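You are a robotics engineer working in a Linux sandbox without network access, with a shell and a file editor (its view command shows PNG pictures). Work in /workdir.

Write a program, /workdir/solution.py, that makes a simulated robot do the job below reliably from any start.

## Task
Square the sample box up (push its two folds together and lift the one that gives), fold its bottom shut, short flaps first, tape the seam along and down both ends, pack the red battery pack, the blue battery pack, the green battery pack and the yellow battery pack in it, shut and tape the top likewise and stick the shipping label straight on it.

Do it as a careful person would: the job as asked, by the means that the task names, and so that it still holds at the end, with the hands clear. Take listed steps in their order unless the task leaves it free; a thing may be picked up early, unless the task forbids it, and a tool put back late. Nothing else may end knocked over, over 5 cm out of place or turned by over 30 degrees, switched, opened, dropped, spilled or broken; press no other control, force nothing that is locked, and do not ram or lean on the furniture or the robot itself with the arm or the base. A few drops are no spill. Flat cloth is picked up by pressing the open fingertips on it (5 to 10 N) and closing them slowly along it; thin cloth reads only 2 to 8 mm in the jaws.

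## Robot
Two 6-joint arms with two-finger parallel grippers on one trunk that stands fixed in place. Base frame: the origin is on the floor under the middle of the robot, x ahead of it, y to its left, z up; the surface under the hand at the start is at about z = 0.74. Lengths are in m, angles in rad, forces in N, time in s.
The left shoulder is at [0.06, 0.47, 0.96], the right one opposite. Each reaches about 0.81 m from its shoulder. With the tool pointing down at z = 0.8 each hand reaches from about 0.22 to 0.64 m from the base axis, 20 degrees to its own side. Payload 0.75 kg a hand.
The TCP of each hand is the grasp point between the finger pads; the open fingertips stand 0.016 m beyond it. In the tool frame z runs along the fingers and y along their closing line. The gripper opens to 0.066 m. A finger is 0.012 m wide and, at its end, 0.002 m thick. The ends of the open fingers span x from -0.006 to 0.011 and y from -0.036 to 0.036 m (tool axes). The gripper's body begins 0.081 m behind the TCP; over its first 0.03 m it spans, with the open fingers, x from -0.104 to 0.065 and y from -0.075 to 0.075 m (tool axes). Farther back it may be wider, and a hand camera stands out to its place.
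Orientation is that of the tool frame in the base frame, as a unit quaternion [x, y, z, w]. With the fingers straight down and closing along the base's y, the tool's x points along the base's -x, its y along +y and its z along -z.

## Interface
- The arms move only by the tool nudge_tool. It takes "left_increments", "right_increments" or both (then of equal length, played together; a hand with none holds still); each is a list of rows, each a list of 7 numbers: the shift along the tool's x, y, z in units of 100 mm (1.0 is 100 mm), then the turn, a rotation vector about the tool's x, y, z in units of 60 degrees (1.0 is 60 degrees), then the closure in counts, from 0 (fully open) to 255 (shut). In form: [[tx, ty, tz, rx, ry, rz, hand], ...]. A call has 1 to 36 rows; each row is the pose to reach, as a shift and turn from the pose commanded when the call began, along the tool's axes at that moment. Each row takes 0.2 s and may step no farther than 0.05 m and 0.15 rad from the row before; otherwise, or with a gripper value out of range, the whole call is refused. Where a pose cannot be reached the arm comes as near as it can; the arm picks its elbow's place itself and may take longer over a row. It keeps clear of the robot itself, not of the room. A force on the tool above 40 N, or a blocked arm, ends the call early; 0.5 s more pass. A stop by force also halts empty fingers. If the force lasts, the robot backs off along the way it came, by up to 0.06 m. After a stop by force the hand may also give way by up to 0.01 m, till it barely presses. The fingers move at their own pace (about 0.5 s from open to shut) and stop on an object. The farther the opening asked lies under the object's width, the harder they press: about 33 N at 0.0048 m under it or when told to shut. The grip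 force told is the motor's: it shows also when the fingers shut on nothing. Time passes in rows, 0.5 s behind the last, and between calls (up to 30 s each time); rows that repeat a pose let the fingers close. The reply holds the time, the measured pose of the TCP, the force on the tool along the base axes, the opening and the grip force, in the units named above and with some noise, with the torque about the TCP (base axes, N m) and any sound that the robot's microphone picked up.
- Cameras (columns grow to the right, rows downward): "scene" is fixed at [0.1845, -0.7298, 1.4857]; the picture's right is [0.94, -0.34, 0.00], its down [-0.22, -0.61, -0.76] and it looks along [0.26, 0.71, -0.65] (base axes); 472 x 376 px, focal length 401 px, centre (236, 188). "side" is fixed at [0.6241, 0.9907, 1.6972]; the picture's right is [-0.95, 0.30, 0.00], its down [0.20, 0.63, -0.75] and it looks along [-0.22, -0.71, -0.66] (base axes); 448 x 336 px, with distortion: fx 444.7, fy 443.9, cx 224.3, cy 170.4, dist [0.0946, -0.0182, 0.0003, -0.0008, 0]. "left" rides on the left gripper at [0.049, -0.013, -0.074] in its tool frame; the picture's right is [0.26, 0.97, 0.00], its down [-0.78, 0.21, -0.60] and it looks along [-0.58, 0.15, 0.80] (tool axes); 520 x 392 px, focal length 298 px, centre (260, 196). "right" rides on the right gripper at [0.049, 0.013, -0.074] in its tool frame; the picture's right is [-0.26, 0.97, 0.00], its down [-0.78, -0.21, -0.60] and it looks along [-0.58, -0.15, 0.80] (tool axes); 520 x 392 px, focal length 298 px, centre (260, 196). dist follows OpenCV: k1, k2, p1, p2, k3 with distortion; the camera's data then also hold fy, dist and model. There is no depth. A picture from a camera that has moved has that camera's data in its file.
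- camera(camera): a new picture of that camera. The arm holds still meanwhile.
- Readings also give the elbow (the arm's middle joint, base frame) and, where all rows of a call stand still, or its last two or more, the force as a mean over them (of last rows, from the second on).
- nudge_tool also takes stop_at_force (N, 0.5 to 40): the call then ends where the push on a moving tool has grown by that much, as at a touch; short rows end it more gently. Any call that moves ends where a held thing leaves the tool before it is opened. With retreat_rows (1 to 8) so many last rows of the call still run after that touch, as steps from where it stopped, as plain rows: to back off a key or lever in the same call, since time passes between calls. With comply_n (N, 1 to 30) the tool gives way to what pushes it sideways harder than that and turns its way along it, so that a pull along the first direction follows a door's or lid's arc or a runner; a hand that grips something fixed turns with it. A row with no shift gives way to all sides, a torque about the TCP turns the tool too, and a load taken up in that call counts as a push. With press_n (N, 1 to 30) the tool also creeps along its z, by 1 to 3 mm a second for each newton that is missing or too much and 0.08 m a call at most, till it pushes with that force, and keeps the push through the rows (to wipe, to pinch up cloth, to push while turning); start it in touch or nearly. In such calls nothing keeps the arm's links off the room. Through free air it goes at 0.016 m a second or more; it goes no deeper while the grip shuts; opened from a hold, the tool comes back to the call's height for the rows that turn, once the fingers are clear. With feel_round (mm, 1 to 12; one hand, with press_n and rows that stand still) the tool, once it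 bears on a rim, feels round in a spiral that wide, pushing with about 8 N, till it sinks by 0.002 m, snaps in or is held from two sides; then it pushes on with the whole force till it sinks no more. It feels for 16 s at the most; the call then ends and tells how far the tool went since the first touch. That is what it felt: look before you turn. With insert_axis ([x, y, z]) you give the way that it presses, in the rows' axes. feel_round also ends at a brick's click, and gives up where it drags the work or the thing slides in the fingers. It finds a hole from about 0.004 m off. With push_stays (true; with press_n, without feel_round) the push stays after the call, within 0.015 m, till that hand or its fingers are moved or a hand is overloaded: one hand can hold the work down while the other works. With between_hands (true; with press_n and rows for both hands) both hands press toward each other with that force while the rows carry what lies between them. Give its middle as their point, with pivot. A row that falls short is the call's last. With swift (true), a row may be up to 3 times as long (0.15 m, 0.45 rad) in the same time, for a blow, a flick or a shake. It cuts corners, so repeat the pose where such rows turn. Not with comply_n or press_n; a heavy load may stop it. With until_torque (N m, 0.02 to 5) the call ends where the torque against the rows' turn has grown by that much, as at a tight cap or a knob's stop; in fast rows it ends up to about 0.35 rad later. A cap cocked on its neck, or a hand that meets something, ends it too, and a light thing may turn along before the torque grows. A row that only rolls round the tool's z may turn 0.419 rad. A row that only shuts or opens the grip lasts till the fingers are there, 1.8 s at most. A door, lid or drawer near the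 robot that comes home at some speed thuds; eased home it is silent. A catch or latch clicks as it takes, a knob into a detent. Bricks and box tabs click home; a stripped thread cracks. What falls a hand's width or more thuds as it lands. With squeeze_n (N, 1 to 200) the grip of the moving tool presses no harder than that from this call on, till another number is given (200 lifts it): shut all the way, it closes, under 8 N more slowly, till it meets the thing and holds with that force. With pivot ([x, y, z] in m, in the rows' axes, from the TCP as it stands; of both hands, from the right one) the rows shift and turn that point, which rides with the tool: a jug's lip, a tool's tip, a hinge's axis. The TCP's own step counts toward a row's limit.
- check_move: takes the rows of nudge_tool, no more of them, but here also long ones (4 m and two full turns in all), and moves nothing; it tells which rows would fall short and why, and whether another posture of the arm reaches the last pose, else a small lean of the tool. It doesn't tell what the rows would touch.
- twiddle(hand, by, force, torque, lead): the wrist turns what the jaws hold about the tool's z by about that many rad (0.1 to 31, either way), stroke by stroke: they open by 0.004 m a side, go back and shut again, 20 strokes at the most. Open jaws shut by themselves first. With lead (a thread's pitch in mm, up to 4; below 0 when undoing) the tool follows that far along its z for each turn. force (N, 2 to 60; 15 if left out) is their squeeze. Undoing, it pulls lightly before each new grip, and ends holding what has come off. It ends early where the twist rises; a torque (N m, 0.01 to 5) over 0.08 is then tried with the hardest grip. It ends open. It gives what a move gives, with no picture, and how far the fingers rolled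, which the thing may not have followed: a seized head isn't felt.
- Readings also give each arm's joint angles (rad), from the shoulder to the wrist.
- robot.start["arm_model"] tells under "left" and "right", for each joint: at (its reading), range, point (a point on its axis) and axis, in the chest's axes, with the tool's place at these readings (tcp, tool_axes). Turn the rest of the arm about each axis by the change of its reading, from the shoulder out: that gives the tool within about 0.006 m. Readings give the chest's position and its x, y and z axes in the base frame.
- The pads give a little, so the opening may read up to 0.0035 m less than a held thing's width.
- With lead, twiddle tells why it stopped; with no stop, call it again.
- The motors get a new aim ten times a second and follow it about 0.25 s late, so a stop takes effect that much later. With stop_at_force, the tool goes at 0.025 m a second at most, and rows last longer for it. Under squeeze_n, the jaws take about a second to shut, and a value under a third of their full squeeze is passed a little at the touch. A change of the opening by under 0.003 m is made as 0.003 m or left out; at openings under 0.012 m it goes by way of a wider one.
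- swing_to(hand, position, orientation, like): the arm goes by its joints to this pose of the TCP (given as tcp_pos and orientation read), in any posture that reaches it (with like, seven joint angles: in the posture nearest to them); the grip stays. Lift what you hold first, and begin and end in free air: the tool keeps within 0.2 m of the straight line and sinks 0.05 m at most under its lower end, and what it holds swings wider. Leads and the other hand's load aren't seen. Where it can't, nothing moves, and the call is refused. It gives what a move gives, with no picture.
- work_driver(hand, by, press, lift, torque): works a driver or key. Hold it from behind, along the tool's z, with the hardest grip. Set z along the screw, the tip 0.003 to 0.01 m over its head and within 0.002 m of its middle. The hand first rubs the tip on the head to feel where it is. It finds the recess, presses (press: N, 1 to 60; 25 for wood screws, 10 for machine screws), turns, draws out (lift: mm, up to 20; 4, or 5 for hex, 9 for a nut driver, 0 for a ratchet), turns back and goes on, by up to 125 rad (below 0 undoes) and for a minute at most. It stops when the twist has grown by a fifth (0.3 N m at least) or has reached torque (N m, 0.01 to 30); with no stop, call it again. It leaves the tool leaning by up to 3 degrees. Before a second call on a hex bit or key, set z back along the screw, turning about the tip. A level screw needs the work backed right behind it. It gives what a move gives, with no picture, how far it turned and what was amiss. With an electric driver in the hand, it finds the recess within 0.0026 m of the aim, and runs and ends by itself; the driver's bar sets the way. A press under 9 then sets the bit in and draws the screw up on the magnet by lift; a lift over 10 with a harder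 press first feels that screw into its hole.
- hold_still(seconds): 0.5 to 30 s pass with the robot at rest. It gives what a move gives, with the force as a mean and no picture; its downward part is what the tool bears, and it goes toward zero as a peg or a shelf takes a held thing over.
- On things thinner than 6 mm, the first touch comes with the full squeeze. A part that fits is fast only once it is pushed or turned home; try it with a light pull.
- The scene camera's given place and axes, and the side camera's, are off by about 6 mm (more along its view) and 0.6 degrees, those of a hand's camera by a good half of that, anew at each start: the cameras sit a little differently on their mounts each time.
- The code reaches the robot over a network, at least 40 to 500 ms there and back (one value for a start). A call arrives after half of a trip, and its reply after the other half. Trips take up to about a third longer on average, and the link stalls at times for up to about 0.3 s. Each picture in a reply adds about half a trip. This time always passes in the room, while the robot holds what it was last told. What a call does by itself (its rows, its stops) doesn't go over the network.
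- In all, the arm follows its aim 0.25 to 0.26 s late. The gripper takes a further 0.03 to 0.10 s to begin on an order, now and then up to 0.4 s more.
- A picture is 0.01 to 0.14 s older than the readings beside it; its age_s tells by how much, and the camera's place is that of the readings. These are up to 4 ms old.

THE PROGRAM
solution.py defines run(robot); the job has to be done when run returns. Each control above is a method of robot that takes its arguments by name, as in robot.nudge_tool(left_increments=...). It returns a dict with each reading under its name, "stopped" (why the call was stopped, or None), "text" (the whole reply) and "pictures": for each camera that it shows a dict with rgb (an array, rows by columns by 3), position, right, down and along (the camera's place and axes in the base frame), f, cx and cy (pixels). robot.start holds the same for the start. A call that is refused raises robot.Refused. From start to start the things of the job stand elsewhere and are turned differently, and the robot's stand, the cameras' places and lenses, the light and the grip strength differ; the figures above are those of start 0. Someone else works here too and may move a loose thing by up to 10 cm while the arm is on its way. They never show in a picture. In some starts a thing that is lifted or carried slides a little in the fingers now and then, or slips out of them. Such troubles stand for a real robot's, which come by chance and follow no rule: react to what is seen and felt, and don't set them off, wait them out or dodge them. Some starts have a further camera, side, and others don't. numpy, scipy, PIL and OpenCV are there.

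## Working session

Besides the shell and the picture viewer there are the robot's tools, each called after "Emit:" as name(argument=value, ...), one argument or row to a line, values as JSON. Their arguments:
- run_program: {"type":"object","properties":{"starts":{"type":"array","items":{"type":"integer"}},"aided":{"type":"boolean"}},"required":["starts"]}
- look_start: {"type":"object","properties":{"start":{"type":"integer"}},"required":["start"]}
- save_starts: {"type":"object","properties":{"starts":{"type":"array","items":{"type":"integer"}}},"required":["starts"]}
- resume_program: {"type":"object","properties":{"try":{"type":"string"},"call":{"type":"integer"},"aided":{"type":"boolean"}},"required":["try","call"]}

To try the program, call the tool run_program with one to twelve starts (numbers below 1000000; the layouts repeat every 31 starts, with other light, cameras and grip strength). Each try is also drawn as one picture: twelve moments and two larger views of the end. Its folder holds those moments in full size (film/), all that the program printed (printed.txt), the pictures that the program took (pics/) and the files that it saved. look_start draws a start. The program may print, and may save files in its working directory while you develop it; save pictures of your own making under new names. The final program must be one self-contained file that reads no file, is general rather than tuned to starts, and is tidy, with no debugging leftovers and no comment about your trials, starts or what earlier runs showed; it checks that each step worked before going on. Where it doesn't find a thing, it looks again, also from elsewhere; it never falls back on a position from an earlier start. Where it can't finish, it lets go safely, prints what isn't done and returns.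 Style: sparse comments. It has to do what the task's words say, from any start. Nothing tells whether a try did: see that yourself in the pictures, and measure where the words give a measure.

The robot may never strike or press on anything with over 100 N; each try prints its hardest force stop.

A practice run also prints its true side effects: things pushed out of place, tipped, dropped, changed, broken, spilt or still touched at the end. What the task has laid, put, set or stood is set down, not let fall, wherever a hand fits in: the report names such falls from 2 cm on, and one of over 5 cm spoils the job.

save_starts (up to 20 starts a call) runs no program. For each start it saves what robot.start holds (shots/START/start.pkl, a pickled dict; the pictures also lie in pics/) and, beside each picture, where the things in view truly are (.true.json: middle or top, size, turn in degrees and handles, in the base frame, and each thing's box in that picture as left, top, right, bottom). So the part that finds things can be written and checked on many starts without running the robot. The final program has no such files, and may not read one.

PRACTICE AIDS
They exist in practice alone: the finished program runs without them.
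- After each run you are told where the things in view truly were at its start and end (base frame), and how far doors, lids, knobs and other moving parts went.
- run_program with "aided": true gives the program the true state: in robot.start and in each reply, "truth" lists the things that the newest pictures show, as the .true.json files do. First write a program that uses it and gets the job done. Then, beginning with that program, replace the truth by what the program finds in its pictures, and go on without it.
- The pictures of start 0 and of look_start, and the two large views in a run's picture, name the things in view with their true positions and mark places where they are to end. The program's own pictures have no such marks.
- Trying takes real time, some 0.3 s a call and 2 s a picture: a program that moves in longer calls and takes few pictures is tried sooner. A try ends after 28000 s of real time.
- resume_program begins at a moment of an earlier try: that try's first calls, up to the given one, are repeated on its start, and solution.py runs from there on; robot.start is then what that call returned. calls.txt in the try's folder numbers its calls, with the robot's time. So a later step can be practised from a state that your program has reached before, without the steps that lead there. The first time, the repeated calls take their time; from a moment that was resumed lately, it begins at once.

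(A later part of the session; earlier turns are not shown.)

```bash
cd /workdir; sed -n 200,500p p/e_job.py
```

```text
            self.lay_down(name, Pack(name), flat(*self.at(name)), Pack.THICK / 2, 0.023, (55, 38), 110)
        raise Trouble('the %s pack does not lie down' % name)

    def lay_down(self, name, model, T, half, height, rolls, opening, slants=(0, 20, -20, 40, -40)):
        """Grips a thing over T at the height, slides it to where there is room and tips it over its edge, half to the left."""
        bench, inward = self.bench, unit([0.42 - T[0, 3], np.clip(T[1, 3], -0.35, 0.2) - T[1, 3], 0])
        body = apply(flat(*self.at(name)), dots(np.array([0.9, 0.35]) * model.radius))

        def motion(x, roll=0):
            return up(flat(*(plan(T) + x)), 0.002) @ about(half * Y, turn(X, -rad(roll))) @ inv(T)

        def cost(x):
            points = [apply(motion(x * t), body + T[:3, 1] * y) for t, y in ((0.3, 0), (0.6, 0), (1, 0), (1, half + 0.05))]
            return 300 * bench.crowding(name, np.vstack(points + points[-1:])) + 0.15 * abs(x[2]) + np.hypot(*x[:2])

        shifts = sorted((d * inward + Z * rad(yaw) for d, yaw in product((0, 0.07, 0.14), range(-135, 136, 45))), key=cost)
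        ways = list(product(shifts, rolls))
        holds = [(T @ tip(Z * height, lean(X, slant), k * Y), abs(slant) / 30) for slant, k in product(slants, (1, -1))]
        k = self.move(name, holds, [[motion(x * t) for t in (0, 0.5, 1)] + [motion(x, roll * t / 3) for t in (1, 2, 3)]
                                    for x, roll in ways], opening)
        if k is None:
            raise Trouble('the %s is out of reach' % name)
        bench.note(name, model, np.r_[plan(motion(ways[k][0], 90) @ bench.place(name)), 0])

    def grips(self, name, pitches):
        """Tool poses relative to the pack, and their costs."""
        P = self.bench.place(name)
        for pitch, k, along in product(pitches, (1, -1), (0, -0.015, 0.015)):
            tips = apply(P, [[along + x, y, -0.01] for x in (-0.008, 0.008) for y in (-0.038, 0.038)])
            crowding = max(0, 0.006 - self.bench.room(tips, [name]).min())
            yield tip([along, 0, -0.005], lean(X, pitch), k * Y), abs(pitch) / 40 + 25 * abs(along) + 150 * crowding

    def upright_reach(self, points, h):
        return np.linalg.norm((points - self.rig.arm[h].base)[..., :2], axis=-1) < 0.57

    def table_spots(self, name, h, aside=True):
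        """Costs, poses and heights for a pack in easy reach and, if it is to lie aside, out of the way of the work."""
        bench, here = self.bench, self.at(name)
        spots = np.array(list(product(np.arange(0.23, 0.62, 0.01), np.arange(-0.4, 0.45, 0.01), np.arange(6) * np.pi / 6)))
        middles = spots * [1, 1, 0] + Z * TABLE
        good = self.upright_reach(middles, h) & (np.linalg.norm(spots[:, :2] - here[:2], axis=1) > 0.02)
        good &= self.label_room(middles) > 0.07
        good &= (outside(self.open_box(), middles) > 0.09) | (not aside)
        spots, middles = spots[good], middles[good]
        spots[:, 2] = here[2] + wrap(spots[:, 2] - here[2], np.pi)
        body, fingers = (local @ turn(Z, spots[:, 2]).transpose(0, 2, 1) + middles[:, None]
                         for local in (dots(bench.model[name].half), dots((0.008, 0.04), 1)))
        room = np.min([bench.room(body, [name], [WORK_AREA] * aside).min(1), bench.bareness(body).min(1) - 0.003,
                       bench.room(fingers, [name]).min(1), bench.bareness(fingers).min(1)], 0)
        cost = np.linalg.norm((spots - here) * [1, 1, 0.03], axis=1) + 6 * np.maximum(0, 0.015 - room)
        return [(cost[k], spots[k], Pack.THICK) for k in np.argsort(cost) if room[k] > 0.003]

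    def free_spots(self, name, h):
        """A few places out of the way, on the table or on a pack that is to be packed later."""
        found = self.table_spots(name, h)[:24:6]
        for base in PACKS[PACKS.index(name) + 1:]:
            x, height = self.at(base), self.bench.model[base].height + Pack.THICK
            x = np.r_[x[:2], self.at(name)[2] + wrap(x[2] - self.at(name)[2], np.pi)]
            if not self.in_the_way(base) and self.upright_reach(x * [1, 1, 0], h) and not self.covered(base):
                found.append((0.1 + 10 * height + 3 * max(0, 0.2 - x[1]), x, height))
        return found

    def covered(self, name):
        return any(self.bench.model[other].height > self.bench.model[name].height
                   and np.linalg.norm(self.at(other)[:2] - self.at(name)[:2]) < 0.03 for other in PACKS)

    def at(self, name):
        return self.bench.at[name][:3]

    def label_room(self, points):
        return self.bench.room(points, ('box', 'gun') + PACKS)

    def in_the_way(self, name):
        P = self.bench.place(name)
        return (outside(WORK_AREA, apply(P, dots(self.bench.model[name].half))).min() < 0
                or outside(self.open_box(), P[:3, 3]) < 0.08)

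    def easiest(self, options, skip=()):
        """Of options (hand, path, cost, ...): the one that is easiest to do, and its first posture."""
        found = []
        for h in HANDS:
            own = [option for option in options if option[0] == h]
            try:
                k, q, cost = self.rig.choose(h, [option[1] for option in own], [option[2] for option in own],
                                             (*skip, OTHER[h]))
                found.append((cost, own[k], q))
            except Trouble:
                pass
        return min(found, key=lambda e: e[0])[1:] if found else (None, None)

    def approach(self, name, option, q):
        """Brings the hand to the second pose of its path and checks that the thing is still there."""
        rig, (h, path, *_) = self.rig, option
        rig.park(OTHER[h])
        rig.go(h, q, OPEN)
        rig.settle(h, near=0.004)
        rig.follow({h: path[1]}, step=0.012)
        if np.linalg.norm(rig.miss(h)) > 0.025:
            raise Trouble('the %s hand is held up' % h)
        rig.settle(h)
        if self.bench.unmoved(name, h):
            return True
        rig.follow({h: path[0]})
        return False

    def carry(self, name, option, q):
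        """Takes a pack along a path: over, near, grip, ..., near, down. Tells whether it was there to be taken."""
        rig, (h, path, _, model, x) = self.rig, option
        if not self.approach(name, option, q):
            return False
        rig.follow({h: path[2]}, step=0.01)
        rig.settle(h, tries=1, near=0.002)
        rig.jaws(h, SHUT)
        held = inv(path[2]) @ self.bench.place(name)

        def gripped():
            return 0.044 < rig.width[h] < 0.056

        def set_down(*way):
            for T in way[:-1]:
                if not gripped():
                    raise Trouble('the %s pack is not in the fingers' % name)
                rig.follow({h: T})
            rig.settle(h)
            rig.follow({h: up(way[-1], -0.002)}, step=0.004, rest=1)

        def let_go():
            rig.arm[h].carry()
            rig.jaws(h, OPEN)

        rig.arm[h].carry([[k * 0.035, 0, 0.01, 0.032] for k in (-1, 0, 1)], 1.8)
        try:
            set_down(*path[3:])
        except Trouble as trouble:
            print('trouble:', trouble)
            rig.wait(1)
            if gripped():
                set_down(*[up(T, 0.925 - T[2, 3]) for T in (rig.aim(h), path[2])], up(path[2], 0.008), path[2])
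            self.bench.note(name, self.bench.model[name], np.r_[plan(rig.now(h) @ held), 0])
            let_go()
            self.lift(h)
            return False
        self.bench.note(name, model, np.r_[x, 0])
        let_go()
        rig.follow({h: path[-2:-4:-1]})
        return True

    def carries(self, name, goals):
        """Options for carrying a pack to the goals, low over the other packs, or over the label if that is near."""
        P, grips = self.bench.place(name), list(self.grips(name, (0, -12, 12, -25, 25, -40, 40)))
        low = TABLE + 0.03 + max(self.bench.model[other].height for other in PACKS if other not in self.packed)
        for h, cost, x, height in goals:
            D = flat(*x, TABLE + height - Pack.THICK / 2)
            way = np.linspace(P[:3, 3], D[:3, 3], 15) * [1, 1, 0] + Z * TABLE
            level = low if self.label_room(way).min() > 0.07 else TABLE + 0.11
            for L, more in grips:
                A, E = P @ L, D @ L
                high = [up(T, level - S[2, 3]) for T, S in ((A, P), (E, D))]
                yield h, [up(A, 0.08), up(A, 0.035), A, *high, up(E, 0.008), E], 4 * cost + more, Pack(name, height), x

    def set_aside(self, name):
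        """Where no hand can do it at once, the pack is carried or dragged to a place from which one can."""
        here, goals = self.at(name), [(h, *spot) for h in HANDS for spot in self.free_spots(name, h)]
        if not goals:
            raise Trouble('there is no room for the %s pack' % name)
        hand, _, goal, _ = min(goals, key=lambda goal: goal[1])
        relays = [spot for spot in self.table_spots(name, hand, not self.in_the_way(name))
                  if np.hypot(*(goal - spot[1])[:2]) < np.hypot(*(goal - here)[:2]) - 0.04]
        for choices in (goals, [(h, *spot) for h in HANDS for spot in relays[:48:12]]):
            option, q = self.easiest(list(self.carries(name, choices)), [name])
            if option:
                return self.carry(name, option, q)

        def effort(spot):
            way = np.vstack([apply(flat(*x), dots(self.bench.model[name].half)) for x in np.linspace(here, spot[1], 9)])
            return spot[0] + 30 * max(0, 0.003 - self.bench.room(way, [name]).min())

        spots = [spot for h in HANDS for spot in self.table_spots(name, h)[:450:3]] or relays[:600:3]
        if not spots:
            raise Trouble('there is no room for the %s pack' % name)
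        return self.drag(name, [min(spots, key=effort)[1]])

    def tidy(self, needed):
        """Sets packs aside, the last to be packed first, so that they can lie on one another if room is short."""
        for _ in range(12):
            names = [name for name in PACKS[::-1] if needed(name) and not self.covered(name)]
            if not names:
                return
            name = next((name for name in names if any(self.free_spots(name, h) for h in HANDS)), None)
            if name is None:
                raise Trouble('there is no room for the packs')
            self.find_pack(name)
            if needed(name) and self.set_aside(name):
                self.find_pack(name)
        raise Trouble('the packs cannot be set aside')

    def far_off(self, name):
        x = self.at(name) * [1, 1, 0]
        return min(np.linalg.norm((x - arm.base)[:2]) for arm in self.rig.arm.values()) > 0.585

    def pack(self, name):
        """The packs go crosswise in one stack, between the short flaps."""
        bench = self.bench
        if self.in_box(name):
            return
        self.find_box()
        top, a, b = self.rim()
        model = Pack(name, Carton.BOARD + Pack.THICK * (len(self.packed) + 1))
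        x = np.r_[top[:2], np.arctan2(b[1], b[0])]
        for _ in range(4):
            self.find_pack(name)
            options = []
            for h, k, (L, cost) in product(HANDS, (1, -1), self.grips(name, [0])):
                A = bench.place(name) @ L
                D = tip(np.r_[top[:2], TABLE + model.height - 0.015], -Z, k * a)
                over = [up(shift(D, b * SIDE[h] * y), z - D[2, 3]) for y, z in ((0.07, 0.935), (0, 0.875))]
                out = up(shift(A, (self.rig.arm[h].base - A[:3, 3]) * [0.08, 0.08, 0]), 0.925 - A[2, 3])
                options.append((h, [up(A, 0.08), up(A, 0.035), A, up(A, 0.05), out, *over, up(D, 0.008), D], cost, model, x))
            option, q = self.easiest(options, [name])
            if not option:
                self.set_aside(name)
            elif self.carry(name, option, q):
                self.rig.follow({option[0]: option[1][5]})
            if self.in_box(name):
                return
        raise Trouble('the %s pack cannot be packed' % name)

    def in_box(self, name):
        """Looks into the box if the pack was last known to be near it."""
        middle = flat(*self.at('box'), TABLE + 0.05)
        if np.linalg.norm((self.at(name) - self.at('box'))[:2]) < 0.16:
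            view = self.rig.look('left', middle[:3, 3], -Z, 0.3)
            points = apply(middle, dots((0.1, 0.065), 0.004))
            if sample(shade(view.rgb, name) * view.free, view.project(points)).mean() > 0.04:
                self.packed.append(name)
                self.rig.blocks[name] = []
        return name in self.packed

    def drag(self, name, stations, spot=None):
        """Slides a thing by pressing the open fingertips on its middle or on the spot; as far as it can."""
        rig, here = self.rig, self.at(name)
        spot = Z * self.bench.model[name].height if spot is None else apply(inv(flat(*here)), spot)
        for share, twists in product((1, 0.5, 0.25), ([0], (-28, 28), (-75, -60, -45, 45, 60, 75, 90))):
            places, options = here + (np.array([here, *stations]) - here) * share, []
            for h, twist, tilt, k in product(HANDS, twists, (0, -18, 18, -35, 35, -43, 43, -50, 50, -57, 57), (1, -1)):
                way = [flat(*x) @ pose(spot, turn(Z, rad(twist))) @ tip([0, 0, 0], lean(Y, tilt), k * X) for x in places]
                options.append((h, [up(way[0], 0.08), up(way[0], 0.035), *way, up(way[-1], 0.07)], abs(tilt) / 25, twist))
            option, q = self.easiest(options, [name])
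            if option:
                break
        else:
            raise Trouble('the %s is out of reach' % name)
        if not self.approach(name, option, q):
            return False
        h, path, _, twist = option
        if name in PACKS and abs(twist) > 30:
            rig.jaws(h, 128)
        rig.follow({h: [path[2], (path[2], -7 * Z)]}, step=0.006)
        for A, B in zip(path[2:], path[3:-1]):
            force = 3 * unit(B[:3, 3] - A[:3, 3] + 1e-9) - 7 * Z
            rig.follow({h: [(A, force), (B, force)]}, step=0.01, swing=0.05)
        rig.follow({h: path[-2:]}, step=0.012)
        self.bench.note(name, self.bench.model[name], np.r_[places[-1], self.bench.at[name][3:]])
        return True

    def slide(self, name, holds, stations, opening):
        """Slides a thing over the table; tells how far it could, or None."""
        here = self.at(name)
        places = np.vstack([here] + [np.linspace(a, b, 5)[1:] for a, b in zip([here, *stations], stations)])
        motions = [up(flat(*x), 0.002) @ inv(flat(*here)) for x in places]
        counts = [(len(places) - 1) // n for n in (1, 2, 4)]
        k = self.move(name, holds, [motions[:count + 1] for count in counts], opening)
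        return None if k is None else places[counts[k]]

    def move(self, name, holds, ways, opening):
        """Moves a thing the first way that can be done, by the easiest hold (a tool pose and a cost); tells which."""
        rig, back = self.rig, pose(-0.07 * Z)
        for k, motions in enumerate(ways):
            option, q = self.easiest([(h, [T @ back, T, *[M @ T for M in motions], motions[-1] @ T @ back], cost)
                                      for h, (T, cost) in product(HANDS, holds)], [name])
            if option:
                break
        else:
            return None
        h, (_, T, *way, away), _ = option
        rig.park(OTHER[h])
        rig.go(h, q, opening)
        rig.follow({h: T @ pose(-0.04 * Z)})
        rig.settle(h)
        rig.follow({h: T}, step=0.01)
        rig.jaws(h, SHUT)
        rig.follow({h: way}, step=0.008, swing=0.06)
        rig.settle(h, tries=1)
        rig.jaws(h, opening)
        rig.follow({h: away})
        return k

    # ------------------------------------------------------------ the box

    def find_box(self):
        """Tells apart what the last action was expected to bring about and the state before it."""
```

```bash
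cd /workdir; sed -n 845,1260p p/e_job.py; cat p/z_run.py
```

```text
                   step=0.008, rest=1)
        rig.follow({h: [press(h, -60)[0], press(h, -38)[0], up(press(h, -25)[0], 0.07)] for h in HANDS}, step=0.012)
        self.find_box()
        if self.flaps()[:2].max() > -25:
            raise Trouble('the long flaps are not spread')

    # ------------------------------------------------------------ tape

    def find_gun(self):
        """It is laid flat if need be. Its home goes along with it if someone else has moved it."""
        before = self.at('gun')
        for count in range(10):
            x = self.bench.at['gun'][:4]
            guesses = [(Gun(), x)] + [(TiltedGun(), np.r_[x, 0, 0])] * self.gun_handled
            tilted = self.bench.find('gun', *guesses, hands=['right'] * (1 + (count > 0)))
            if self.gun_off(x[:3])[0] < 0.05:
                if not tilted:
                    break
                if count:
                    self.right_gun()
        else:
            raise Trouble('the tape gun does not lie flat')
        if not self.gun_handled:
            self.gun_home = (before if self.gun_home is None else self.gun_home) + self.at('gun') - before
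        self.gun_handled = False

    def right_gun(self):
        """Off what it leans on, from its edge on to its plate, or from its hub on to its edge."""
        G, (_, _, yaw, _, roll, _) = self.bench.place('gun'), self.bench.at['gun']
        if np.cos(roll) > 0.7:
            self.slide_gun(self.gun_home)
        elif np.cos(roll) > -0.7:
            x, y, z = apply(G, Gun.ROLL)
            self.lay_down('gun', Gun(), flat(x, y, yaw + np.pi * (roll < 0)), 0.026, z - TABLE + 0.026, (55, 38), OPEN)
        else:
            x, y, z = apply(G, Gun.HANDLE[0][:3, 3] + 0.012 * X)
            self.lay_down('gun', Gun(), flat(x, y, yaw + np.pi), 0.08, z - TABLE - 0.017, (85, 72), 50, (0, 15, -20, -40))

    def gun_off(self, x):
        return gap(flat(*x), flat(*self.at('gun')))

    @staticmethod
    def gun_way(x, H):
        """Tool poses that lift the gun from x and roll it upright, low over the table."""
        G, aside = flat(*x), Y * np.clip(-0.42 - x[1], 0, 0.15)
        return [shift(G @ about(HeldGun.PINCH, turn(X, share * np.pi / 2)), Z * z + aside * share) @ inv(H)
                for z, share in ((0, 0), (0.02, 0), (0.035, 0.15), (0.05, 0.3), (0.08, 0.65), (0.11, 1))]

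    def handy(self, x, limit):
        """The nearest place, turned from x by up to the limit, from which the wrist can roll the gun upright."""
        arm = self.rig.arm['right']
        for angle in rad(np.arange(0, limit + 1, 3)):
            turned = plan(flat(*x) @ about(HeldGun.PINCH, turn(Z, angle)))
            way = self.gun_way(turned, HeldGun.GRIPPED)
            for q in arm.postures(way[0]):
                Q = arm.track(q, way)
                if Q is not None and q[3] > 0 and q[4] > 0.2 and arm.margin(Q) > 0.15:
                    return turned, q
        return None, None

    def slide_gun(self, goal):
        """By its handle, the way that keeps clearest of other things. If that is too far off, it is dragged nearer."""
        if goal is None:
            raise Trouble('the tape gun is out of reach')
        bench, G, here = self.bench, self.bench.place('gun'), self.at('gun')
        change = np.r_[(goal - here)[:2], wrap(goal[2] - here[2])]
        ways = [[here + change * share, here + change] for share in product((0.5, 0.1, 0.9), repeat=3)]
        holds = [(G @ tip(HeldGun.PINCH + [along, 0, 0.005], lean(X, tilt), k * Y), abs(tilt) / 20 - 20 * along)
                 for along, tilt, k in product((-0.015, -0.05), (0, 12, 25, 40, -12), (1, -1)) if tilt >= 0 or along < -0.03]
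        if np.abs(change).max() > 0.15:
            ways.sort(key=lambda way: bench.crowding('gun', swept(dots((0.15, 0.05), 0.03), [here, *way])))
        self.gun_handled = True
        x = self.slide('gun', holds, ways[0], 50)
        if x is not None:
            bench.note('gun', Gun(), np.r_[x, 0])
        else:
            nearer = here + 0.12 * unit([0.4 - here[0], -0.38 - here[1], 0])
            self.drag('gun', [nearer], apply(G, Gun.ROLL + 0.026 * Z))

    def take_gun(self):
        rig, h = self.rig, 'right'
        for _ in range(6):
            self.find_gun()
            x, q = self.handy(self.at('gun'), 9)
            if q is None or self.gun_off(self.gun_home)[0] > 0.05:
                self.slide_gun(self.handy(self.gun_home, 60)[0])
                continue
            way = self.gun_way(x, HeldGun.GRIPPED)
            over, near = (shift(way[0], Z * z - 0.03 * way[0][:3, 2]) for z in (0.085, 0.04))
            if self.approach('gun', (h, [over, near]), rig.arm[h].nearest(rig.arm[h].postures(over), q)):
                break
        else:
            raise Trouble('the tape gun is not where it was seen')
        rig.jaws(h, 50)
        rig.follow({h: way[0]}, step=0.008)
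        rig.settle(h)
        self.gun_handled, self.gun_rest = True, q
        self.bench.note('gun', Gun(), np.r_[x, 0])
        rig.jaws(h, SHUT)
        if not 0.016 < rig.width[h] < 0.028:
            rig.jaws(h, 50)
            raise Trouble('the tape gun is not in the fingers')
        self.hold_gun(HeldGun.GRIPPED)
        rig.blocks['gun'] = []
        rig.follow({h: way[1:]}, step=0.01)
        self.gun_rest = rig.goal[h]

    def hold_gun(self, H):
        arm, self.gun = self.rig.arm['right'], H
        arm.carry(np.c_[apply(H, Gun.BALLS[:, :3]), Gun.BALLS[:, 3]], 4.0, apply(H, [0.02, 0, 0.025]))
        arm.point = apply(H, Gun.ROLLER)

    def measure_gun(self, least):
        """Takes note if it has slid in the fingers by more than the least. Tells whether it is still well held."""
        view, model = self.rig.shoot('right')[0], HeldGun(self.gun)
        view.place = self.rig.arm['right'].eye
        x = model.measure(view)
        self.hold_gun(model.place(x * (np.linalg.norm(x[:3]) > least)))
        return self.rig.width['right'] > 0.016 and np.linalg.norm(apply(self.gun - model.GRIPPED, model.PINCH)) < 0.012

    def return_gun(self):
        rig, h = self.rig, 'right'
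        arm, over = rig.arm[h], self.gun_way(self.at('gun'), self.gun)[-1]
        if rig.width[h] > 0.012 and gap(rig.aim(h), over)[0] > 0.2:
            rig.go(h, arm.nearest(arm.postures(over), self.gun_rest), step=0.025)
        if rig.width[h] > 0.012:
            with suppress(Trouble):  # it may touch down early
                self.measure_gun(0.007)
                way = self.gun_way(self.at('gun'), self.gun)
                rig.follow({h: way[-2:0:-1]}, step=0.01)
                rig.settle(h)
                rig.follow({h: way[0]}, step=0.004, rest=1)
        self.bench.note('gun', Gun(), np.r_[apply(rig.now(h), self.gun[:3, 3])[:2], self.at('gun')[2], 0])
        self.gun, arm.point = None, TIP
        arm.carry()
        rig.jaws(h, 50)
        rig.follow({h: shift(rig.aim(h), 0.085 * Z - 0.03 * rig.aim(h)[:3, 2])})

    def stow_gun(self):
        for _ in range(4):
            self.find_gun()
            if (self.gun_off(self.gun_home) < [0.03, rad(20)]).all():
                return
            self.slide_gun(self.gun_home)
        raise Trouble('the tape gun is not back in its place')

    def sealed(self):
        _, a, b = self.rim()
        return self.taped('left', -a, lean(a, 38)) and self.taped('right', a, lean(b - 0.6 * a, 58))

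    def shut_box(self):
        model = StiffCarton('upright', np.degrees(self.bench.model['box'].other_end))
        return model, np.r_[self.bench.at['box'][:5], [np.pi / 2] * 4]

    def tape(self):
        """The box has no berth any more once a strip lies on it."""
        if self.berth is not None and (gap(flat(*self.at('box')), flat(*self.berth)) > [0.022, 0.09]).any():
            self.slide_box(self.berth)
        if self.berth is not None or not self.sealed():
            for _ in range(2):
                whole = self.lay_strip()
                self.find_box()
                if whole:
                    break
            if not self.sealed():
                raise Trouble('the tape does not hold the seam and both ends')
        self.bench.note('box', *self.shut_box())

    def lay_strip(self):
        """Up the far end, along the seam and down the near end while the left hand holds the flaps. False if it tore."""
        rig, h, radius, force = self.rig, 'right', 0.012, 6
        top, a, b = self.rim()
        top, W = top + Z * Carton.BOARD / 2, HALF_LENGTH + radius

        def roll(d, z, pitch, along=0.0, down=0.0):
            R = turn(b, rad(pitch)) @ np.column_stack([a, Z, -b])
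            return pose(top + a * d + Z * z - R @ Gun.ROLLER, R) @ inv(self.gun), a * along - Z * down

        def run(*stations, step=0.004, rest=0, pressing=None):
            rig.follow({h: [roll(*station) for station in stations]}, step=step, swing=0.06, rest=rest)
            if pressing is None:
                rig.settle(h, tries=2, near=0.0015)
            else:
                rig.steer(h, pressing)

        def near(z, off=0.0):
            """As flat as the robot's platform allows, lest the gun turn in the fingers."""
            return -W - off, z, np.interp(top[2] + z, [0.785, 0.85], [40, 21])

        def astride(z):
            return tip(top - a * 0.015 + Z * z, lean(a, 40), b, [-0.003, 0, 0.016])

        def beside(k, y, z):
            return tip(top + b * y + Z * z, lean(-b, 40), k * a)

        rig.park('left')
        self.take_gun()
        start = shift(roll(0.13, 0.06, 60)[0], -b * 0.15)
        postures = [q for q in rig.arm[h].postures(start) if q[4] > 0]
        if not postures:
            raise Trouble('the seam is out of reach')
        rig.go(h, postures[0], step=0.025)
        if not self.measure_gun(0):
            raise Trouble('the tape gun has slid in the fingers')
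        for checked in (False, True):
            rig.enter('left', [[astride(0.07), astride(0)]], OPEN, skip=['box'])
            if checked or self.confirm_box(['left']):
                break
        rig.settle('left', near=0.002)
        self.expected = [self.shut_box()]
        rig.follow({'left': [astride(0.045), (astride(0.015), -6 * Z)]}, step=0.008)
        rig.steer('left', Z)
        rig.follow({'left': [(astride(0), -10 * Z), (astride(0), -15 * Z)]}, step=0.006)
        run((0.14, 0.055, 68), (W + 0.01, 0.025, 74), step=0.02)
        if not self.measure_gun(0.007):
            raise Trouble('the tape gun has slid in the fingers')
        run((W + 0.008, -0.01, 79), (W + 0.007, -0.048, 85), step=0.008)
        run((W, -0.048, 85), (W, -0.048, 85, -force), rest=2, pressing=a)
        snaps = rig.snaps
        for z, pitch in ((-0.031, 84), (-0.016, 81)):
            run((W, z, pitch, -force, -1), step=0.003, pressing=a)
        run((W, radius - 0.002, 75, -force, -1), (W - 0.017, radius, 75, -1, force), step=0.003, rest=1, pressing=Z)
        self.berth = None
        for d in (0.085, 0.055):
            run((d, radius, 75, -1, force), step=0.005, pressing=Z)
        rig.follow({'left': [astride(0.005), shift(astride(0.04), -a * 0.02)]}, step=0.01)
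        k, q, _ = rig.choose('left', [[beside(k, 0.09, 0.04), beside(k, 0.056, 0)] for k in (1, -1)], skip=['box', h])
        k = (1, -1)[k]
        rig.sweep('left', q, grip=OPEN)
        rig.follow({'left': beside(k, 0.056, 0.02)})
        rig.settle('left', tries=1, near=0.002)
        rig.follow({'left': [beside(k, 0.056, 0.002), (beside(k, 0.056, 0.002), -12 * Z)]}, step=0.006)
        for d, pitch in ((0.02, 70), (-0.02, 63), (-0.055, 55), (-0.08, 46), (-0.102, 38)):
            run((d, radius, pitch, -1, force), step=0.006, pressing=Z)
        run((0.004 - W, radius, 33, -1, force), (-W - 0.003, radius - 0.004, 30), near(-0.006, 0.003), step=0.003)
        run(near(-0.006), (*near(-0.006), force), rest=1, pressing=a)
        for z in (-0.026, max(-0.053, 0.787 - top[2])):
            run((*near(z), force, 1), pressing=a)
        whole = rig.snaps == snaps
        rig.follow({h: [roll(*near(z)), roll(*near(z + 0.005, 0.008)), roll(-W - 0.012, 0.085, 35)]}, step=0.01)
        rig.follow({'left': [beside(k, 0.056, 0.01), beside(k, 0.17, 0.1)]})
        self.return_gun()
        return whole

    def taped(self, h, end, way):
        """Whether the strip, deeper in colour than the card, lies down this end and, clear of glare, on the seam beyond."""
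        top, _, b = self.rim()
        corner = top + end * HALF_LENGTH + Z * Carton.BOARD / 2
        view = self.rig.look(h, corner, way, 0.24)
        tone = np.log(cv2.GaussianBlur(view.rgb, (0, 0), 1) + np.float32(6))

        def depth(line, *offsets):
            points = np.vstack([line + b * y for y in offsets])
            values = sample(tone[..., 0] - tone[..., 2], view.project(points))[view.shows(points)]
            return np.median(values) if len(values) > 4 else np.nan

        def covered(along, near, far):
            line = corner - np.outer(np.linspace(near, far, 9), along)
            card = depth(line, -0.06, -0.045, 0.045, 0.06)
            return [not depth(line, y, y * 1.6) < card + 0.15 for y in (-0.007, 0.007)]

        return all(covered(end, 0.1, 0.16) + covered(end, 0.16, 0.21)) and any(covered(Z, 0.014, 0.028))

    # ------------------------------------------------------------ label

    def label_paths(self):
        """Ways to take the label, more steeply if the box is near, and to lay it on the box."""
        L, options = self.bench.place('label'), []
        middle = flat(*self.at('box'), self.rim()[0][2] + Carton.BOARD / 2) @ pose(0.02 * X)
        pitches, spins = ((65, 55, 45, 35), [0]) if L[2, 0] < 0.3 else ((50, 40, 30, 20), [1, -1])
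        for h, k, pitch, yaw, spin in product(HANDS, (1, -1), pitches, (0, 12, 24), spins):
            way = turn(Z, rad(SIDE[h] * yaw * (1 if spin else -1))) @ X
            top = middle @ pose(np.clip(0.015 * SIDE[h] - middle[1, 3], -0.03, 0.03) * Y)
            depth = 0.013 if spin else np.interp(pitch, [35, 58], [0.009, 0.017])

            def held(d, z, pitch):
                return tip([depth + d - 0.057, 0, z], lean(way, pitch), k * Z)

            if not spin:
                A = L @ held(0, 0, pitch)
                draw = [up(shift(A, -(0.036 + depth) * A[:3, 2]), 0.04), shift(A, -(0.016 + depth) * A[:3, 2]), A]
                draw += [L @ held(-d, z + t * (65 - pitch) / 1000, pitch + t * (63 - pitch))
                         for d, z, t in ((0.015, 0.01, 0.15), (0.04, 0.03, 0.5), (0.08, 0.05, 0.85), (0.12, 0.11, 1))]
            else:  # by its upper end, and turned round
                A = L @ FLIP @ held(0, 0, pitch)
                draw = [shift(A, -0.06 * A[:3, 2] - 0.015 * X), shift(A, -0.03 * A[:3, 2]), A]
                draw += [shift(A, z * Z - d * X) @ pose([0, 0, 0], turn(Z, spin * np.pi * t))
                         for d, z, t in ((0.005, 0.03, 0), (0.05, 0.09, 0), (0.1, 0.115, 0.5), (0.14, 0.115, 1))]
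            lay = [top @ held(d, z, 63) for d, z in ((0.017, 0.1), (0.017, 0.063), (0.009, 0.043), (0.003, 0.02), (0, 0.007))]
            away = [top @ held(-depth - d, *rest) for d, *rest in ((0.002, 0.008, 60), (0.009, 0.018, 54), (0.015, 0.06, 50))]
            room = min((outside(block, apply(T, Arm.BODY[:, :3])) - Arm.BODY[:, 3]).min()
                       for T in draw for block in self.rig.blocks['box'])
            options.append((h, draw + lay + away, (65 - pitch) / 15 + yaw / 12 + 200 * max(0, 0.018 - room), top))
        return options

    def stick_label(self):
        """A label that has left the fingers early is taken again, or rubbed down if it lies on the box."""
        if self.label_goal is not None and self.find_label():
            self.rub_label(*self.over_label(self.bench.place('label'), HANDS))
        else:
            self.lay_label()
        if not self.find_label():
            raise Trouble('the label is not on the box')
        if abs(wrap(self.at('label')[2] - self.at('box')[2], np.pi / 2)) > rad(10):
            print('the label is not straight')

    def find_label(self):
        """Tells whether it is on the box."""
        x = self.bench.at['label']
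        guesses = [(self.bench.model['label'], x)]
        if self.label_goal is not None:
            guesses += [(Label(), self.label_home), (LeaningLabel(self.label_home), np.r_[self.label_home, 1]),
                        (Label(self.label_goal[2, 3] - TABLE), np.r_[plan(self.label_goal), 0])]
        self.bench.find('label', *guesses, hands=[self.nearer(x[:3] * [1, 1, 0])])
        return np.hypot(*(self.at('label') - self.at('box'))[:2]) < 0.11

    def take_label(self):
        """Gives the hand, and its ways to lay the label and to leave it."""
        rig, bench = self.rig, self.bench
        for _ in range(3):
            self.find_label()
            option, q = self.easiest(self.label_paths(), ['label', 'feeder'])
            if not option:
                raise Trouble('the label is out of reach')
            if self.approach('label', option, q):
                break
        else:
            raise Trouble('the label is not where it was seen')
        h, path, _, goal = option
        rig.jaws(h, 150)
        for share in (0.25, 0.45, 0.7, 1):
            rig.follow({h: blend(path[1], path[2], share)}, step=0.004)
            rig.settle(h, tries=2, near=0.0025)
        rig.jaws(h, SHUT)
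        if self.label_goal is None:
            self.label_home, rig.blocks['feeder'] = bench.at['label'], rig.blocks['label'][1:]
        self.label_goal = goal
        rig.follow({h: path[3:8]}, step=0.008)
        bench.note('label', Label(goal[2, 3] - TABLE), np.r_[plan(goal), 0])
        rig.settle(h)
        return h, path[8:12], path[12:]

    def lay_label(self):
        rig, (h, lay, away) = self.rig, self.take_label()
        rig.follow({h: lay}, step=0.005)
        rig.settle(h, tries=1)
        other, dab = self.over_label(self.label_goal, [OTHER[h]])
        self.press_label(other, dab, 0.04, 0)
        self.press_label(other, dab, 0.004, 0, stay=True)
        rig.jaws(h, 215)
        rig.follow({h: away}, step=0.005)
        rig.follow({other: [dab(0.004, 0, 0), dab(0.004, 0, 0.012), dab(0.035, 0, 0.02)]})
        rig.park(h)
        self.rub_label(other, dab)

    def over_label(self, L, hands):
        """Brings shut fingers over the label at L; gives the hand, and its pose for a place on the label."""
        def dab(h, k, slant, d, y, z):
            return L @ tip([d, y, z], lean(-SIDE[h] * Y, slant), k * X)

        options = [(way[0], [dab(*way, 0.035, 0, 0.06)] + [dab(*way, *p, 0) for p in RUBBED], way[2] / 30, way)
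                   for way in product(hands, (1, -1), (15, 30, 45))]
        option, q = self.easiest(options, ['box', 'label'])
        if not option:
            raise Trouble('the label is out of reach')
        self.rig.go(option[0], q, SHUT)
        return option[0], partial(dab, *option[3])

    def press_label(self, h, dab, d, y, stay=False):
        self.rig.follow({h: [dab(d, y, 0.012), dab(d, y, 0), (dab(d, y, 0), -7 * Z)]}, step=0.008, rest=1)
        if not stay:
            self.rig.follow({h: [dab(d, y, 0), dab(d, y, 0.012)]})

    def rub_label(self, h, dab):
        for d, y in RUBBED:
            self.press_label(h, dab, d, y)
        self.rig.follow({h: dab(0.035, 0, 0.07)})
        self.rig.park(h)

    def steps(self):
        def closing(end):
            return [('fold the short %s flaps' % end, self.fold_short_flaps),
                    *[('turn the box for taping', self.slide_box, TAPE_STATION)] * (end == 'bottom'),
                    ('fold the long %s flaps' % end, self.fold_long_flaps), ('tape the ' + end, self.tape),
                    ('put the tape gun back', self.stow_gun)]

        return [('find the things', self.bench.survey), ('clear the place for the box', self.tidy, self.in_the_way),
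                ('bring the box to its place', self.bring_box), ('fetch the far packs', self.tidy, self.far_off),
                ('square the box up', self.square), ('stand the box bottom up', self.stand_up), *closing('bottom'),
                ('turn the box over', self.turn_over), ('place the box for packing', lambda: self.slide_box(self.station())),
                ('spread the top flaps', self.spread_long_flaps),
                *[('pack the %s battery pack' % name, self.pack, name) for name in PACKS], *closing('top'),
                ('stick the label on', self.stick_label)]


def run(robot):
    job = Job(robot)
    steps, undone = job.steps(), []
    for k, (text, action, *args) in enumerate(steps):
        try:
            job.attempt(action, *args)
        except Trouble:
            undone.append(text)
            if action != job.stow_gun:
                undone += [step[0] for step in steps[k + 1:]]
                break
    job.recover()
    print('not done: ' + '; '.join(undone) if undone else 'done')
```

```bash
cd /workdir; cat p/b_rig.py
```

```text
class Rig:
    """Both arms, commanded in calibrated base coordinates, with a force that the fingertips are to exert."""

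    def __init__(self, robot):
        self.robot = robot
        self.arm = {h: Arm(h) for h in HANDS}
        self.q, self.width = {}, {}
        self.take(robot.start)
        self.sent, self.goal, self.trim, self.heading, self.push = {}, {}, {}, {}, {}
        self.grip = {h: OPEN for h in HANDS}
        self.blocks = {'platform': [(pose([0, 0, 0.44]), [0.185, 0.6, 0.405])],
                       'back row': [(pose([0.98, 0, 0.74]), [0.3, 1.0, 0.09]), (pose([1.03, 0, 0.74]), [0.3, 1.0, 0.3])]}
        self.lens = {}
        for h, arm in self.arm.items():
            self.lens[h] = arm.eye = inv(arm.fk(self.q[h])) @ camera_pose(robot.start['pictures'][h])
        self.floor = 0.86
        self.random = np.random.default_rng(0)
        self.adrift, self.snaps = set(), 0
        for h in HANDS:
            self.restart(h, self.q[h])

    def restart(self, h, q):
        self.sent[h] = self.goal[h] = q
        self.trim[h], self.heading[h], self.push[h] = np.zeros(6), np.zeros(6), np.zeros(3)

    def take(self, reply):
        self.last = reply
        for h, arm in self.arm.items():
            rough = np.delete(reply[h + '_joint angles'], 2)
            T = pose(reply[h + '_tcp_pos'], Rot.from_quat(reply[h + '_orientation']).as_matrix())
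            q = arm.nearest(arm.ik(T), rough)
            self.q[h] = q if q is not None and np.abs(q - rough).max() < 0.01 else rough
            self.width[h] = reply[h + '_width']

    def now(self, h):
        return self.arm[h].tool(self.q[h])

    def aim(self, h):
        return self.arm[h].tool(self.goal[h])

    def miss(self, h):
        point = self.arm[h].point
        return apply(self.now(h), point) - apply(self.aim(h), point)

    def force(self, h):
        return np.array(self.last[h + '_wrist_force'])

    def commands(self, h, track, pushes):
        """The postures to command so that the soft joints follow the track."""
        out = [self.sent[h]]
        for q, push in zip(track, pushes):
            self.heading[h] = np.clip(self.heading[h] + (q - self.goal[h]) / 0.006, -1, 1)
            self.goal[h], self.push[h] = q, push
            out.append(q + self.trim[h] + self.arm[h].lead(q, self.heading[h], push))
        return np.array(out)

    def play(self, tracks, grips=None, pushes=None):
        """Runs joint tracks of equal length."""
        self.grip.update(grips or {})
        commands = {h: self.commands(h, track, pushes[h] if pushes else [self.push[h]] * len(track))
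                    for h, track in tracks.items()}
        sizes = np.max([[gap(self.arm[h].fk(a), self.arm[h].fk(b)) / [0.046, 0.14] for a, b in zip(Q, Q[1:])]
                        for h, Q in commands.items()], (0, 2))
        times = [(k, (i + 1) / n) for k, n in enumerate(sizes.astype(int) + 1) for i in range(n)]
        for first in range(0, len(times), 36):
            rows = {}
            for h, Q in commands.items():
                back, rows[h] = inv(self.arm[h].fk(self.sent[h])), []
                for k, t in times[first:first + 36]:
                    self.sent[h] = Q[k] * (1 - t) + Q[k + 1] * t
                    D = back @ self.arm[h].fk(self.sent[h])
                    rows[h].append(np.r_[D[:3, 3] * 10, rotvec(D[:3, :3]) * 3 / np.pi, self.grip[h]].tolist())
            self.call('nudge_tool', tracks, **{h + '_increments': rows[h] for h in rows})

    def call(self, control, hands, **arguments):
        """After a call that ends early, the commanded pose is known only roughly until the arm has swung."""
        try:
            self.take(getattr(self.robot, control)(**arguments))
            self.snaps += 'snap' in self.last['text']
            if self.last['stopped']:
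                raise Trouble(self.last['stopped'])
            if 'out of reach' in self.last['text']:
                raise FellShort('a pose was out of reach')
        except (Trouble, self.robot.Refused) as cause:
            for h in hands:
                self.restart(h, self.q[h])
                self.adrift.add(h)
            raise cause if isinstance(cause, Trouble) else Trouble(str(cause))

    def follow(self, paths, step=0.02, swing=0.08, rest=0):
        """Moves in straight lines through stations, each a pose or a (pose, force); both hands keep in step."""
        legs = {h: [(self.aim(h), self.push[h])] + [S if isinstance(S, tuple) else (S, np.zeros(3))
                                                    for S in (P if isinstance(P, list) else [P])]
                for h, P in paths.items()}
        poses, pushes = {h: [] for h in legs}, {h: [] for h in legs}
        for k in range(1, len(next(iter(legs.values())))):
            sizes = [(*gap(P[k - 1][0], P[k][0]), np.linalg.norm(P[k][1] - P[k - 1][1])) for P in legs.values()]
            n = max(1, int(np.ceil((np.array(sizes) / [step, swing, 3.0]).max() - 1e-6)))
            for (h, P), t in product(legs.items(), np.arange(1, n + 1) / n):
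                poses[h].append(blend(P[k - 1][0], P[k][0], t))
                pushes[h].append(P[k - 1][1] * (1 - t) + P[k][1] * t)
        tracks = {h: self.arm[h].track(self.goal[h], P + P[-1:] * rest) for h, P in poses.items()}
        for h, track in tracks.items():
            if track is None:
                raise Trouble('the %s hand cannot reach %s' % (h, poses[h][-1][:3, 3].round(2)))
        self.play(tracks, None, {h: F + F[-1:] * rest for h, F in pushes.items()})

    def sweep(self, h, *postures, grip=None, step=0.035):
        """Moves along straight lines in joint space."""
        arm, track = self.arm[h], [self.goal[h]]
        for q in postures:
            fine = np.linspace(track[-1], q, 9)
            sizes = [gap(arm.fk(a), arm.fk(b)) / [step, step * 3.3] for a, b in zip(fine, fine[1:])]
            n = max(1, int(np.ceil(8 * max(np.max(sizes), np.abs(fine[1] - fine[0]).max() / 0.16))))
            track += list(np.linspace(track[-1], q, n + 1)[1:])
        self.trim[h], self.push[h] = self.trim[h] * 0.5, np.zeros(3)
        self.play({h: track[1:]}, None if grip is None else {h: grip})

    def settle(self, *hands, tries=3, near=0.0012):
        """Trims the command until the readings agree with the goal."""
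        for _ in range(tries):
            off = [h for h in hands if (gap(self.now(h), self.aim(h)) > [near, near * 10]).any()]
            if not off:
                break
            for h in off:
                self.trim[h] = np.clip(self.trim[h] + 0.8 * (self.goal[h] - self.q[h]), -0.06, 0.06)
            self.play({h: [self.goal[h]] for h in off})

    def steer(self, h, free):
        """Trims away the error of the working point, except along the way in which it presses."""
        arm, e = self.arm[h], -self.miss(h)
        w, pitch = rotvec(self.aim(h)[:3, :3] @ self.now(h)[:3, :3].T), np.cross(free, Z)
        q = self.goal[h] + arm.offsets
        J = np.vstack([arm.levers(q, arm.point).T, 0.15 * arm.joints(q)[1].T])
        step = np.linalg.solve(J.T @ J + 1e-4 * np.eye(6), J.T @ np.r_[e - free * (e @ free), 0.15 * (w - pitch * (w @ pitch))])
        self.trim[h] = np.clip(self.trim[h] + 0.7 * step, -0.06, 0.06)

    def wait(self, seconds):
        self.take(self.robot.hold_still(seconds=float(seconds)))

    def jaws(self, h, count):
        self.play({h: [self.goal[h]] * 2}, {h: count})

    def room(self, h, Q, floor=None, fingers=True, skip=()):
        """The least distance from things and from the other arm, for each posture."""
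        centres, radii = self.arm[h].balls(Q, self.width[h], fingers)
        d = centres[..., 2] - (self.floor if floor is None else floor)
        for name, blocks in self.blocks.items():
            for block in blocks * (name not in skip):
                d = np.minimum(d, outside(block, centres))
        if OTHER[h] not in skip:
            others, sizes = self.arm[OTHER[h]].balls(self.goal[OTHER[h]], self.width[OTHER[h]])
            d = np.minimum(d, (np.linalg.norm(centres[:, :, None] - others[0], axis=-1) - sizes).min(-1) - 0.005)
        return np.minimum((d - radii).min(1), self.arm[h].own_room(Q))

    def route(self, h, q):
        """A clear way: straight in the joints, in a low arch with a load, else the shortest through random postures."""
        arm, start = self.arm[h], self.goal[h]
        ends = self.room(h, [start, q])

        def clear(way):
            Q = np.vstack([np.linspace(a, b, int(np.abs(b - a).max() / 0.04) + 2) for a, b in zip(way, way[1:])])
            need = np.min([end - 0.002 + 0.06 * np.abs(Q - e).max(1) for end, e in zip(ends, (start, q))], 0)
            return (self.room(h, Q) >= np.minimum(need, 0.025)).all()

        def between(t, spread):
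            noise = self.random.normal(size=6) * [0.5, 0.5, 0.5, 1, 1, 0.7] - [0.4, 0.5, 0, 0, 0, 0]
            return np.clip(start + (q - start) * t + noise * spread, arm.LOW + 0.05, arm.HIGH - 0.05)

        def arch(rise, t):
            middle = start + (q - start) * t
            a, m, b = (apply(arm.tool(e), TIP) for e in (start, middle, q))
            return arm.moved(middle, a + (b - a) * t + Z * rise * np.sin(np.pi * t) - m)

        if clear([start, q]):
            return [q]
        for rise in np.arange(0, 0.2, 0.025) if arm.weight else []:
            way = [start, *[arch(rise, t) for t in np.arange(1, 6) / 6], q]
            if arm.margin(np.array(way)) > 0.03 and clear(way):
                return way[1:]
        for spread in (0.3, 0.6, 1.0, 1.5):
            ways = [[start, between(self.random.random(), spread), q] for _ in range(120)]
            ways += [[start, between(0.1, spread), between(0.9, spread), q] for _ in range(240)]
            for way in sorted(ways, key=lambda w: np.linalg.norm(np.diff(w, axis=0), axis=1).sum()):
                if self.room(h, way[1:-1]).min() > 0.015 and clear(way):
                    return way[1:]
        raise Trouble('there is no clear way for the %s hand' % h)

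    def go(self, h, q, grip=None, step=0.035):
        """Moves through free air, by swinging the joints where the wrist does not follow."""
        with suppress(FellShort):
            self.sweep(h, *self.route(h, q), grip=grip, step=step)
        if np.abs(self.q[h] - q).max() > 0.3:
            self.restart(h, self.q[h])
            self.adrift.add(h)
        if h in self.adrift:
            for via in self.route(h, q):
                T = self.arm[h].fk(via)
                self.call('swing_to', [h], hand=h, position=T[:3, 3].tolist(), like=np.insert(via, 2, 0).tolist(),
                          orientation=Rot.from_matrix(T[:3, :3]).as_quat().tolist())
                self.restart(h, via)
            self.adrift.remove(h)

    def choose(self, h, paths, costs=None, skip=()):
        """Of several paths, each starting in free air: the index of the easiest, its first posture and its cost."""
        arm, fixed, found = self.arm[h], {'platform', 'back row'}, []
        for k, path in enumerate(paths):
            path = path[:1] + [blend(A, B, t) for A, B in zip(path, path[1:])
                               for t in np.linspace(0, 1, 2 + int(max(gap(A, B) / [0.09, 0.5])))[1:]]
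            for q in arm.postures(path[0]):
                Q = arm.track(q, path)
                if Q is None or arm.margin(Q) < 0.025 or np.abs(np.diff(Q[:, 3], prepend=q[3])).max() > 1.2:
                    continue
                air = self.room(h, Q[0], skip=[name for name in skip if name in HANDS])[0]
                loose = min(self.room(h, Q, 0, False, {*skip, *fixed}).min(),
                            self.room(h, Q, 0, True, {*self.blocks} - {'label'} | {*skip, *HANDS}).min())
                room = min(air, self.room(h, Q, TABLE + 0.01, False, {*self.blocks} - fixed | {*HANDS}).min()), loose
                cost = np.abs(q - self.goal[h]) @ [0.2, 0.2, 0.2, 0.3, 0.2, 0.15] + 0.3 * np.abs(Q[:, 3]).max()
                cost += 10 * max(0, 0.25 - arm.margin(Q)) + 5 * max(0, 0.35 - np.abs(Q[:, 4]).min())
                cost += 200 * sum(max(0, 0.012 - d) for d in room) + 0.3 * np.abs(np.diff(Q[:, 3], prepend=q[3])).max()
                if min(room) > -0.004:
                    found.append((k, q, cost + (0 if costs is None else costs[k])))
        if not found:
            raise Trouble('the %s hand cannot get to its work' % h)
        return min(found, key=lambda e: e[2])

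    def enter(self, h, paths, grip=None, costs=None, skip=()):
        k, q, _ = self.choose(h, paths, costs, skip)
        self.go(h, q, grip)
        return k

    def park(self, h):
        self.go(h, np.array([0.35, -0.35, 1.75, 0, 1.65, 0.35]), OPEN)

    def shoot(self, h):
        """A picture with the fingers and the other arm masked out, and the posture that it was taken in."""
        arm, other = self.arm[h], OTHER[h]
        self.play({h: [self.goal[h]] * 3})
        picture = self.robot.camera(camera=h)['pictures'][h]
        q = arm.nearest(arm.ik(camera_pose(picture) @ inv(self.lens[h])), self.q[h])
        q = self.q[h] if q is None or np.abs(q - self.q[h]).max() > 0.05 else q
        view = View(picture, arm.tool(q) @ arm.eye)
        if self.grip[h] == OPEN:
            view.free *= arm.free
        centres, radii = self.arm[other].balls(self.q[other], self.width[other])
        depths = apply(inv(view.place), centres[0])[:, 2]
        for uv, radius, depth in zip(view.project(centres[0]), radii, depths):
            if depth > 0.05:
                cv2.circle(view.free, tuple(map(int, uv)), int((radius + 0.01) / depth * view.f), 0, -1)
        return view, q

    def look(self, h, target, way=None, far=0.28):
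        """A view of the target from a place that is easy to reach, if possible along the given way."""
        arm, paths, costs = self.arm[h], [], []
        sight, headings = arm.eye[:3, :3] @ unit([0, -0.15, 1]), np.arange(18) * np.pi / 9
        turns = [turn(Z, a) @ frame(lean(X, pitch), Y) for a, pitch in product(headings, (-20, -5, 10))]
        if way is not None and way[2] > -0.6:
            turns = [frame(way, turn(way, a) @ Z) @ frame(sight, Y).T for a in headings]
        for R, more in product(turns, (0, 0.06)):
            paths.append([pose(target - R @ (sight * (far + more) + arm.eye[:3, 3]), R)])
            costs.append(3 * more + (-0.6 * R[2, 0] if way is None else 3 * np.linalg.norm(R @ sight - way)))
        self.enter(h, paths, OPEN, costs)
        return self.shoot(h)[0]
```

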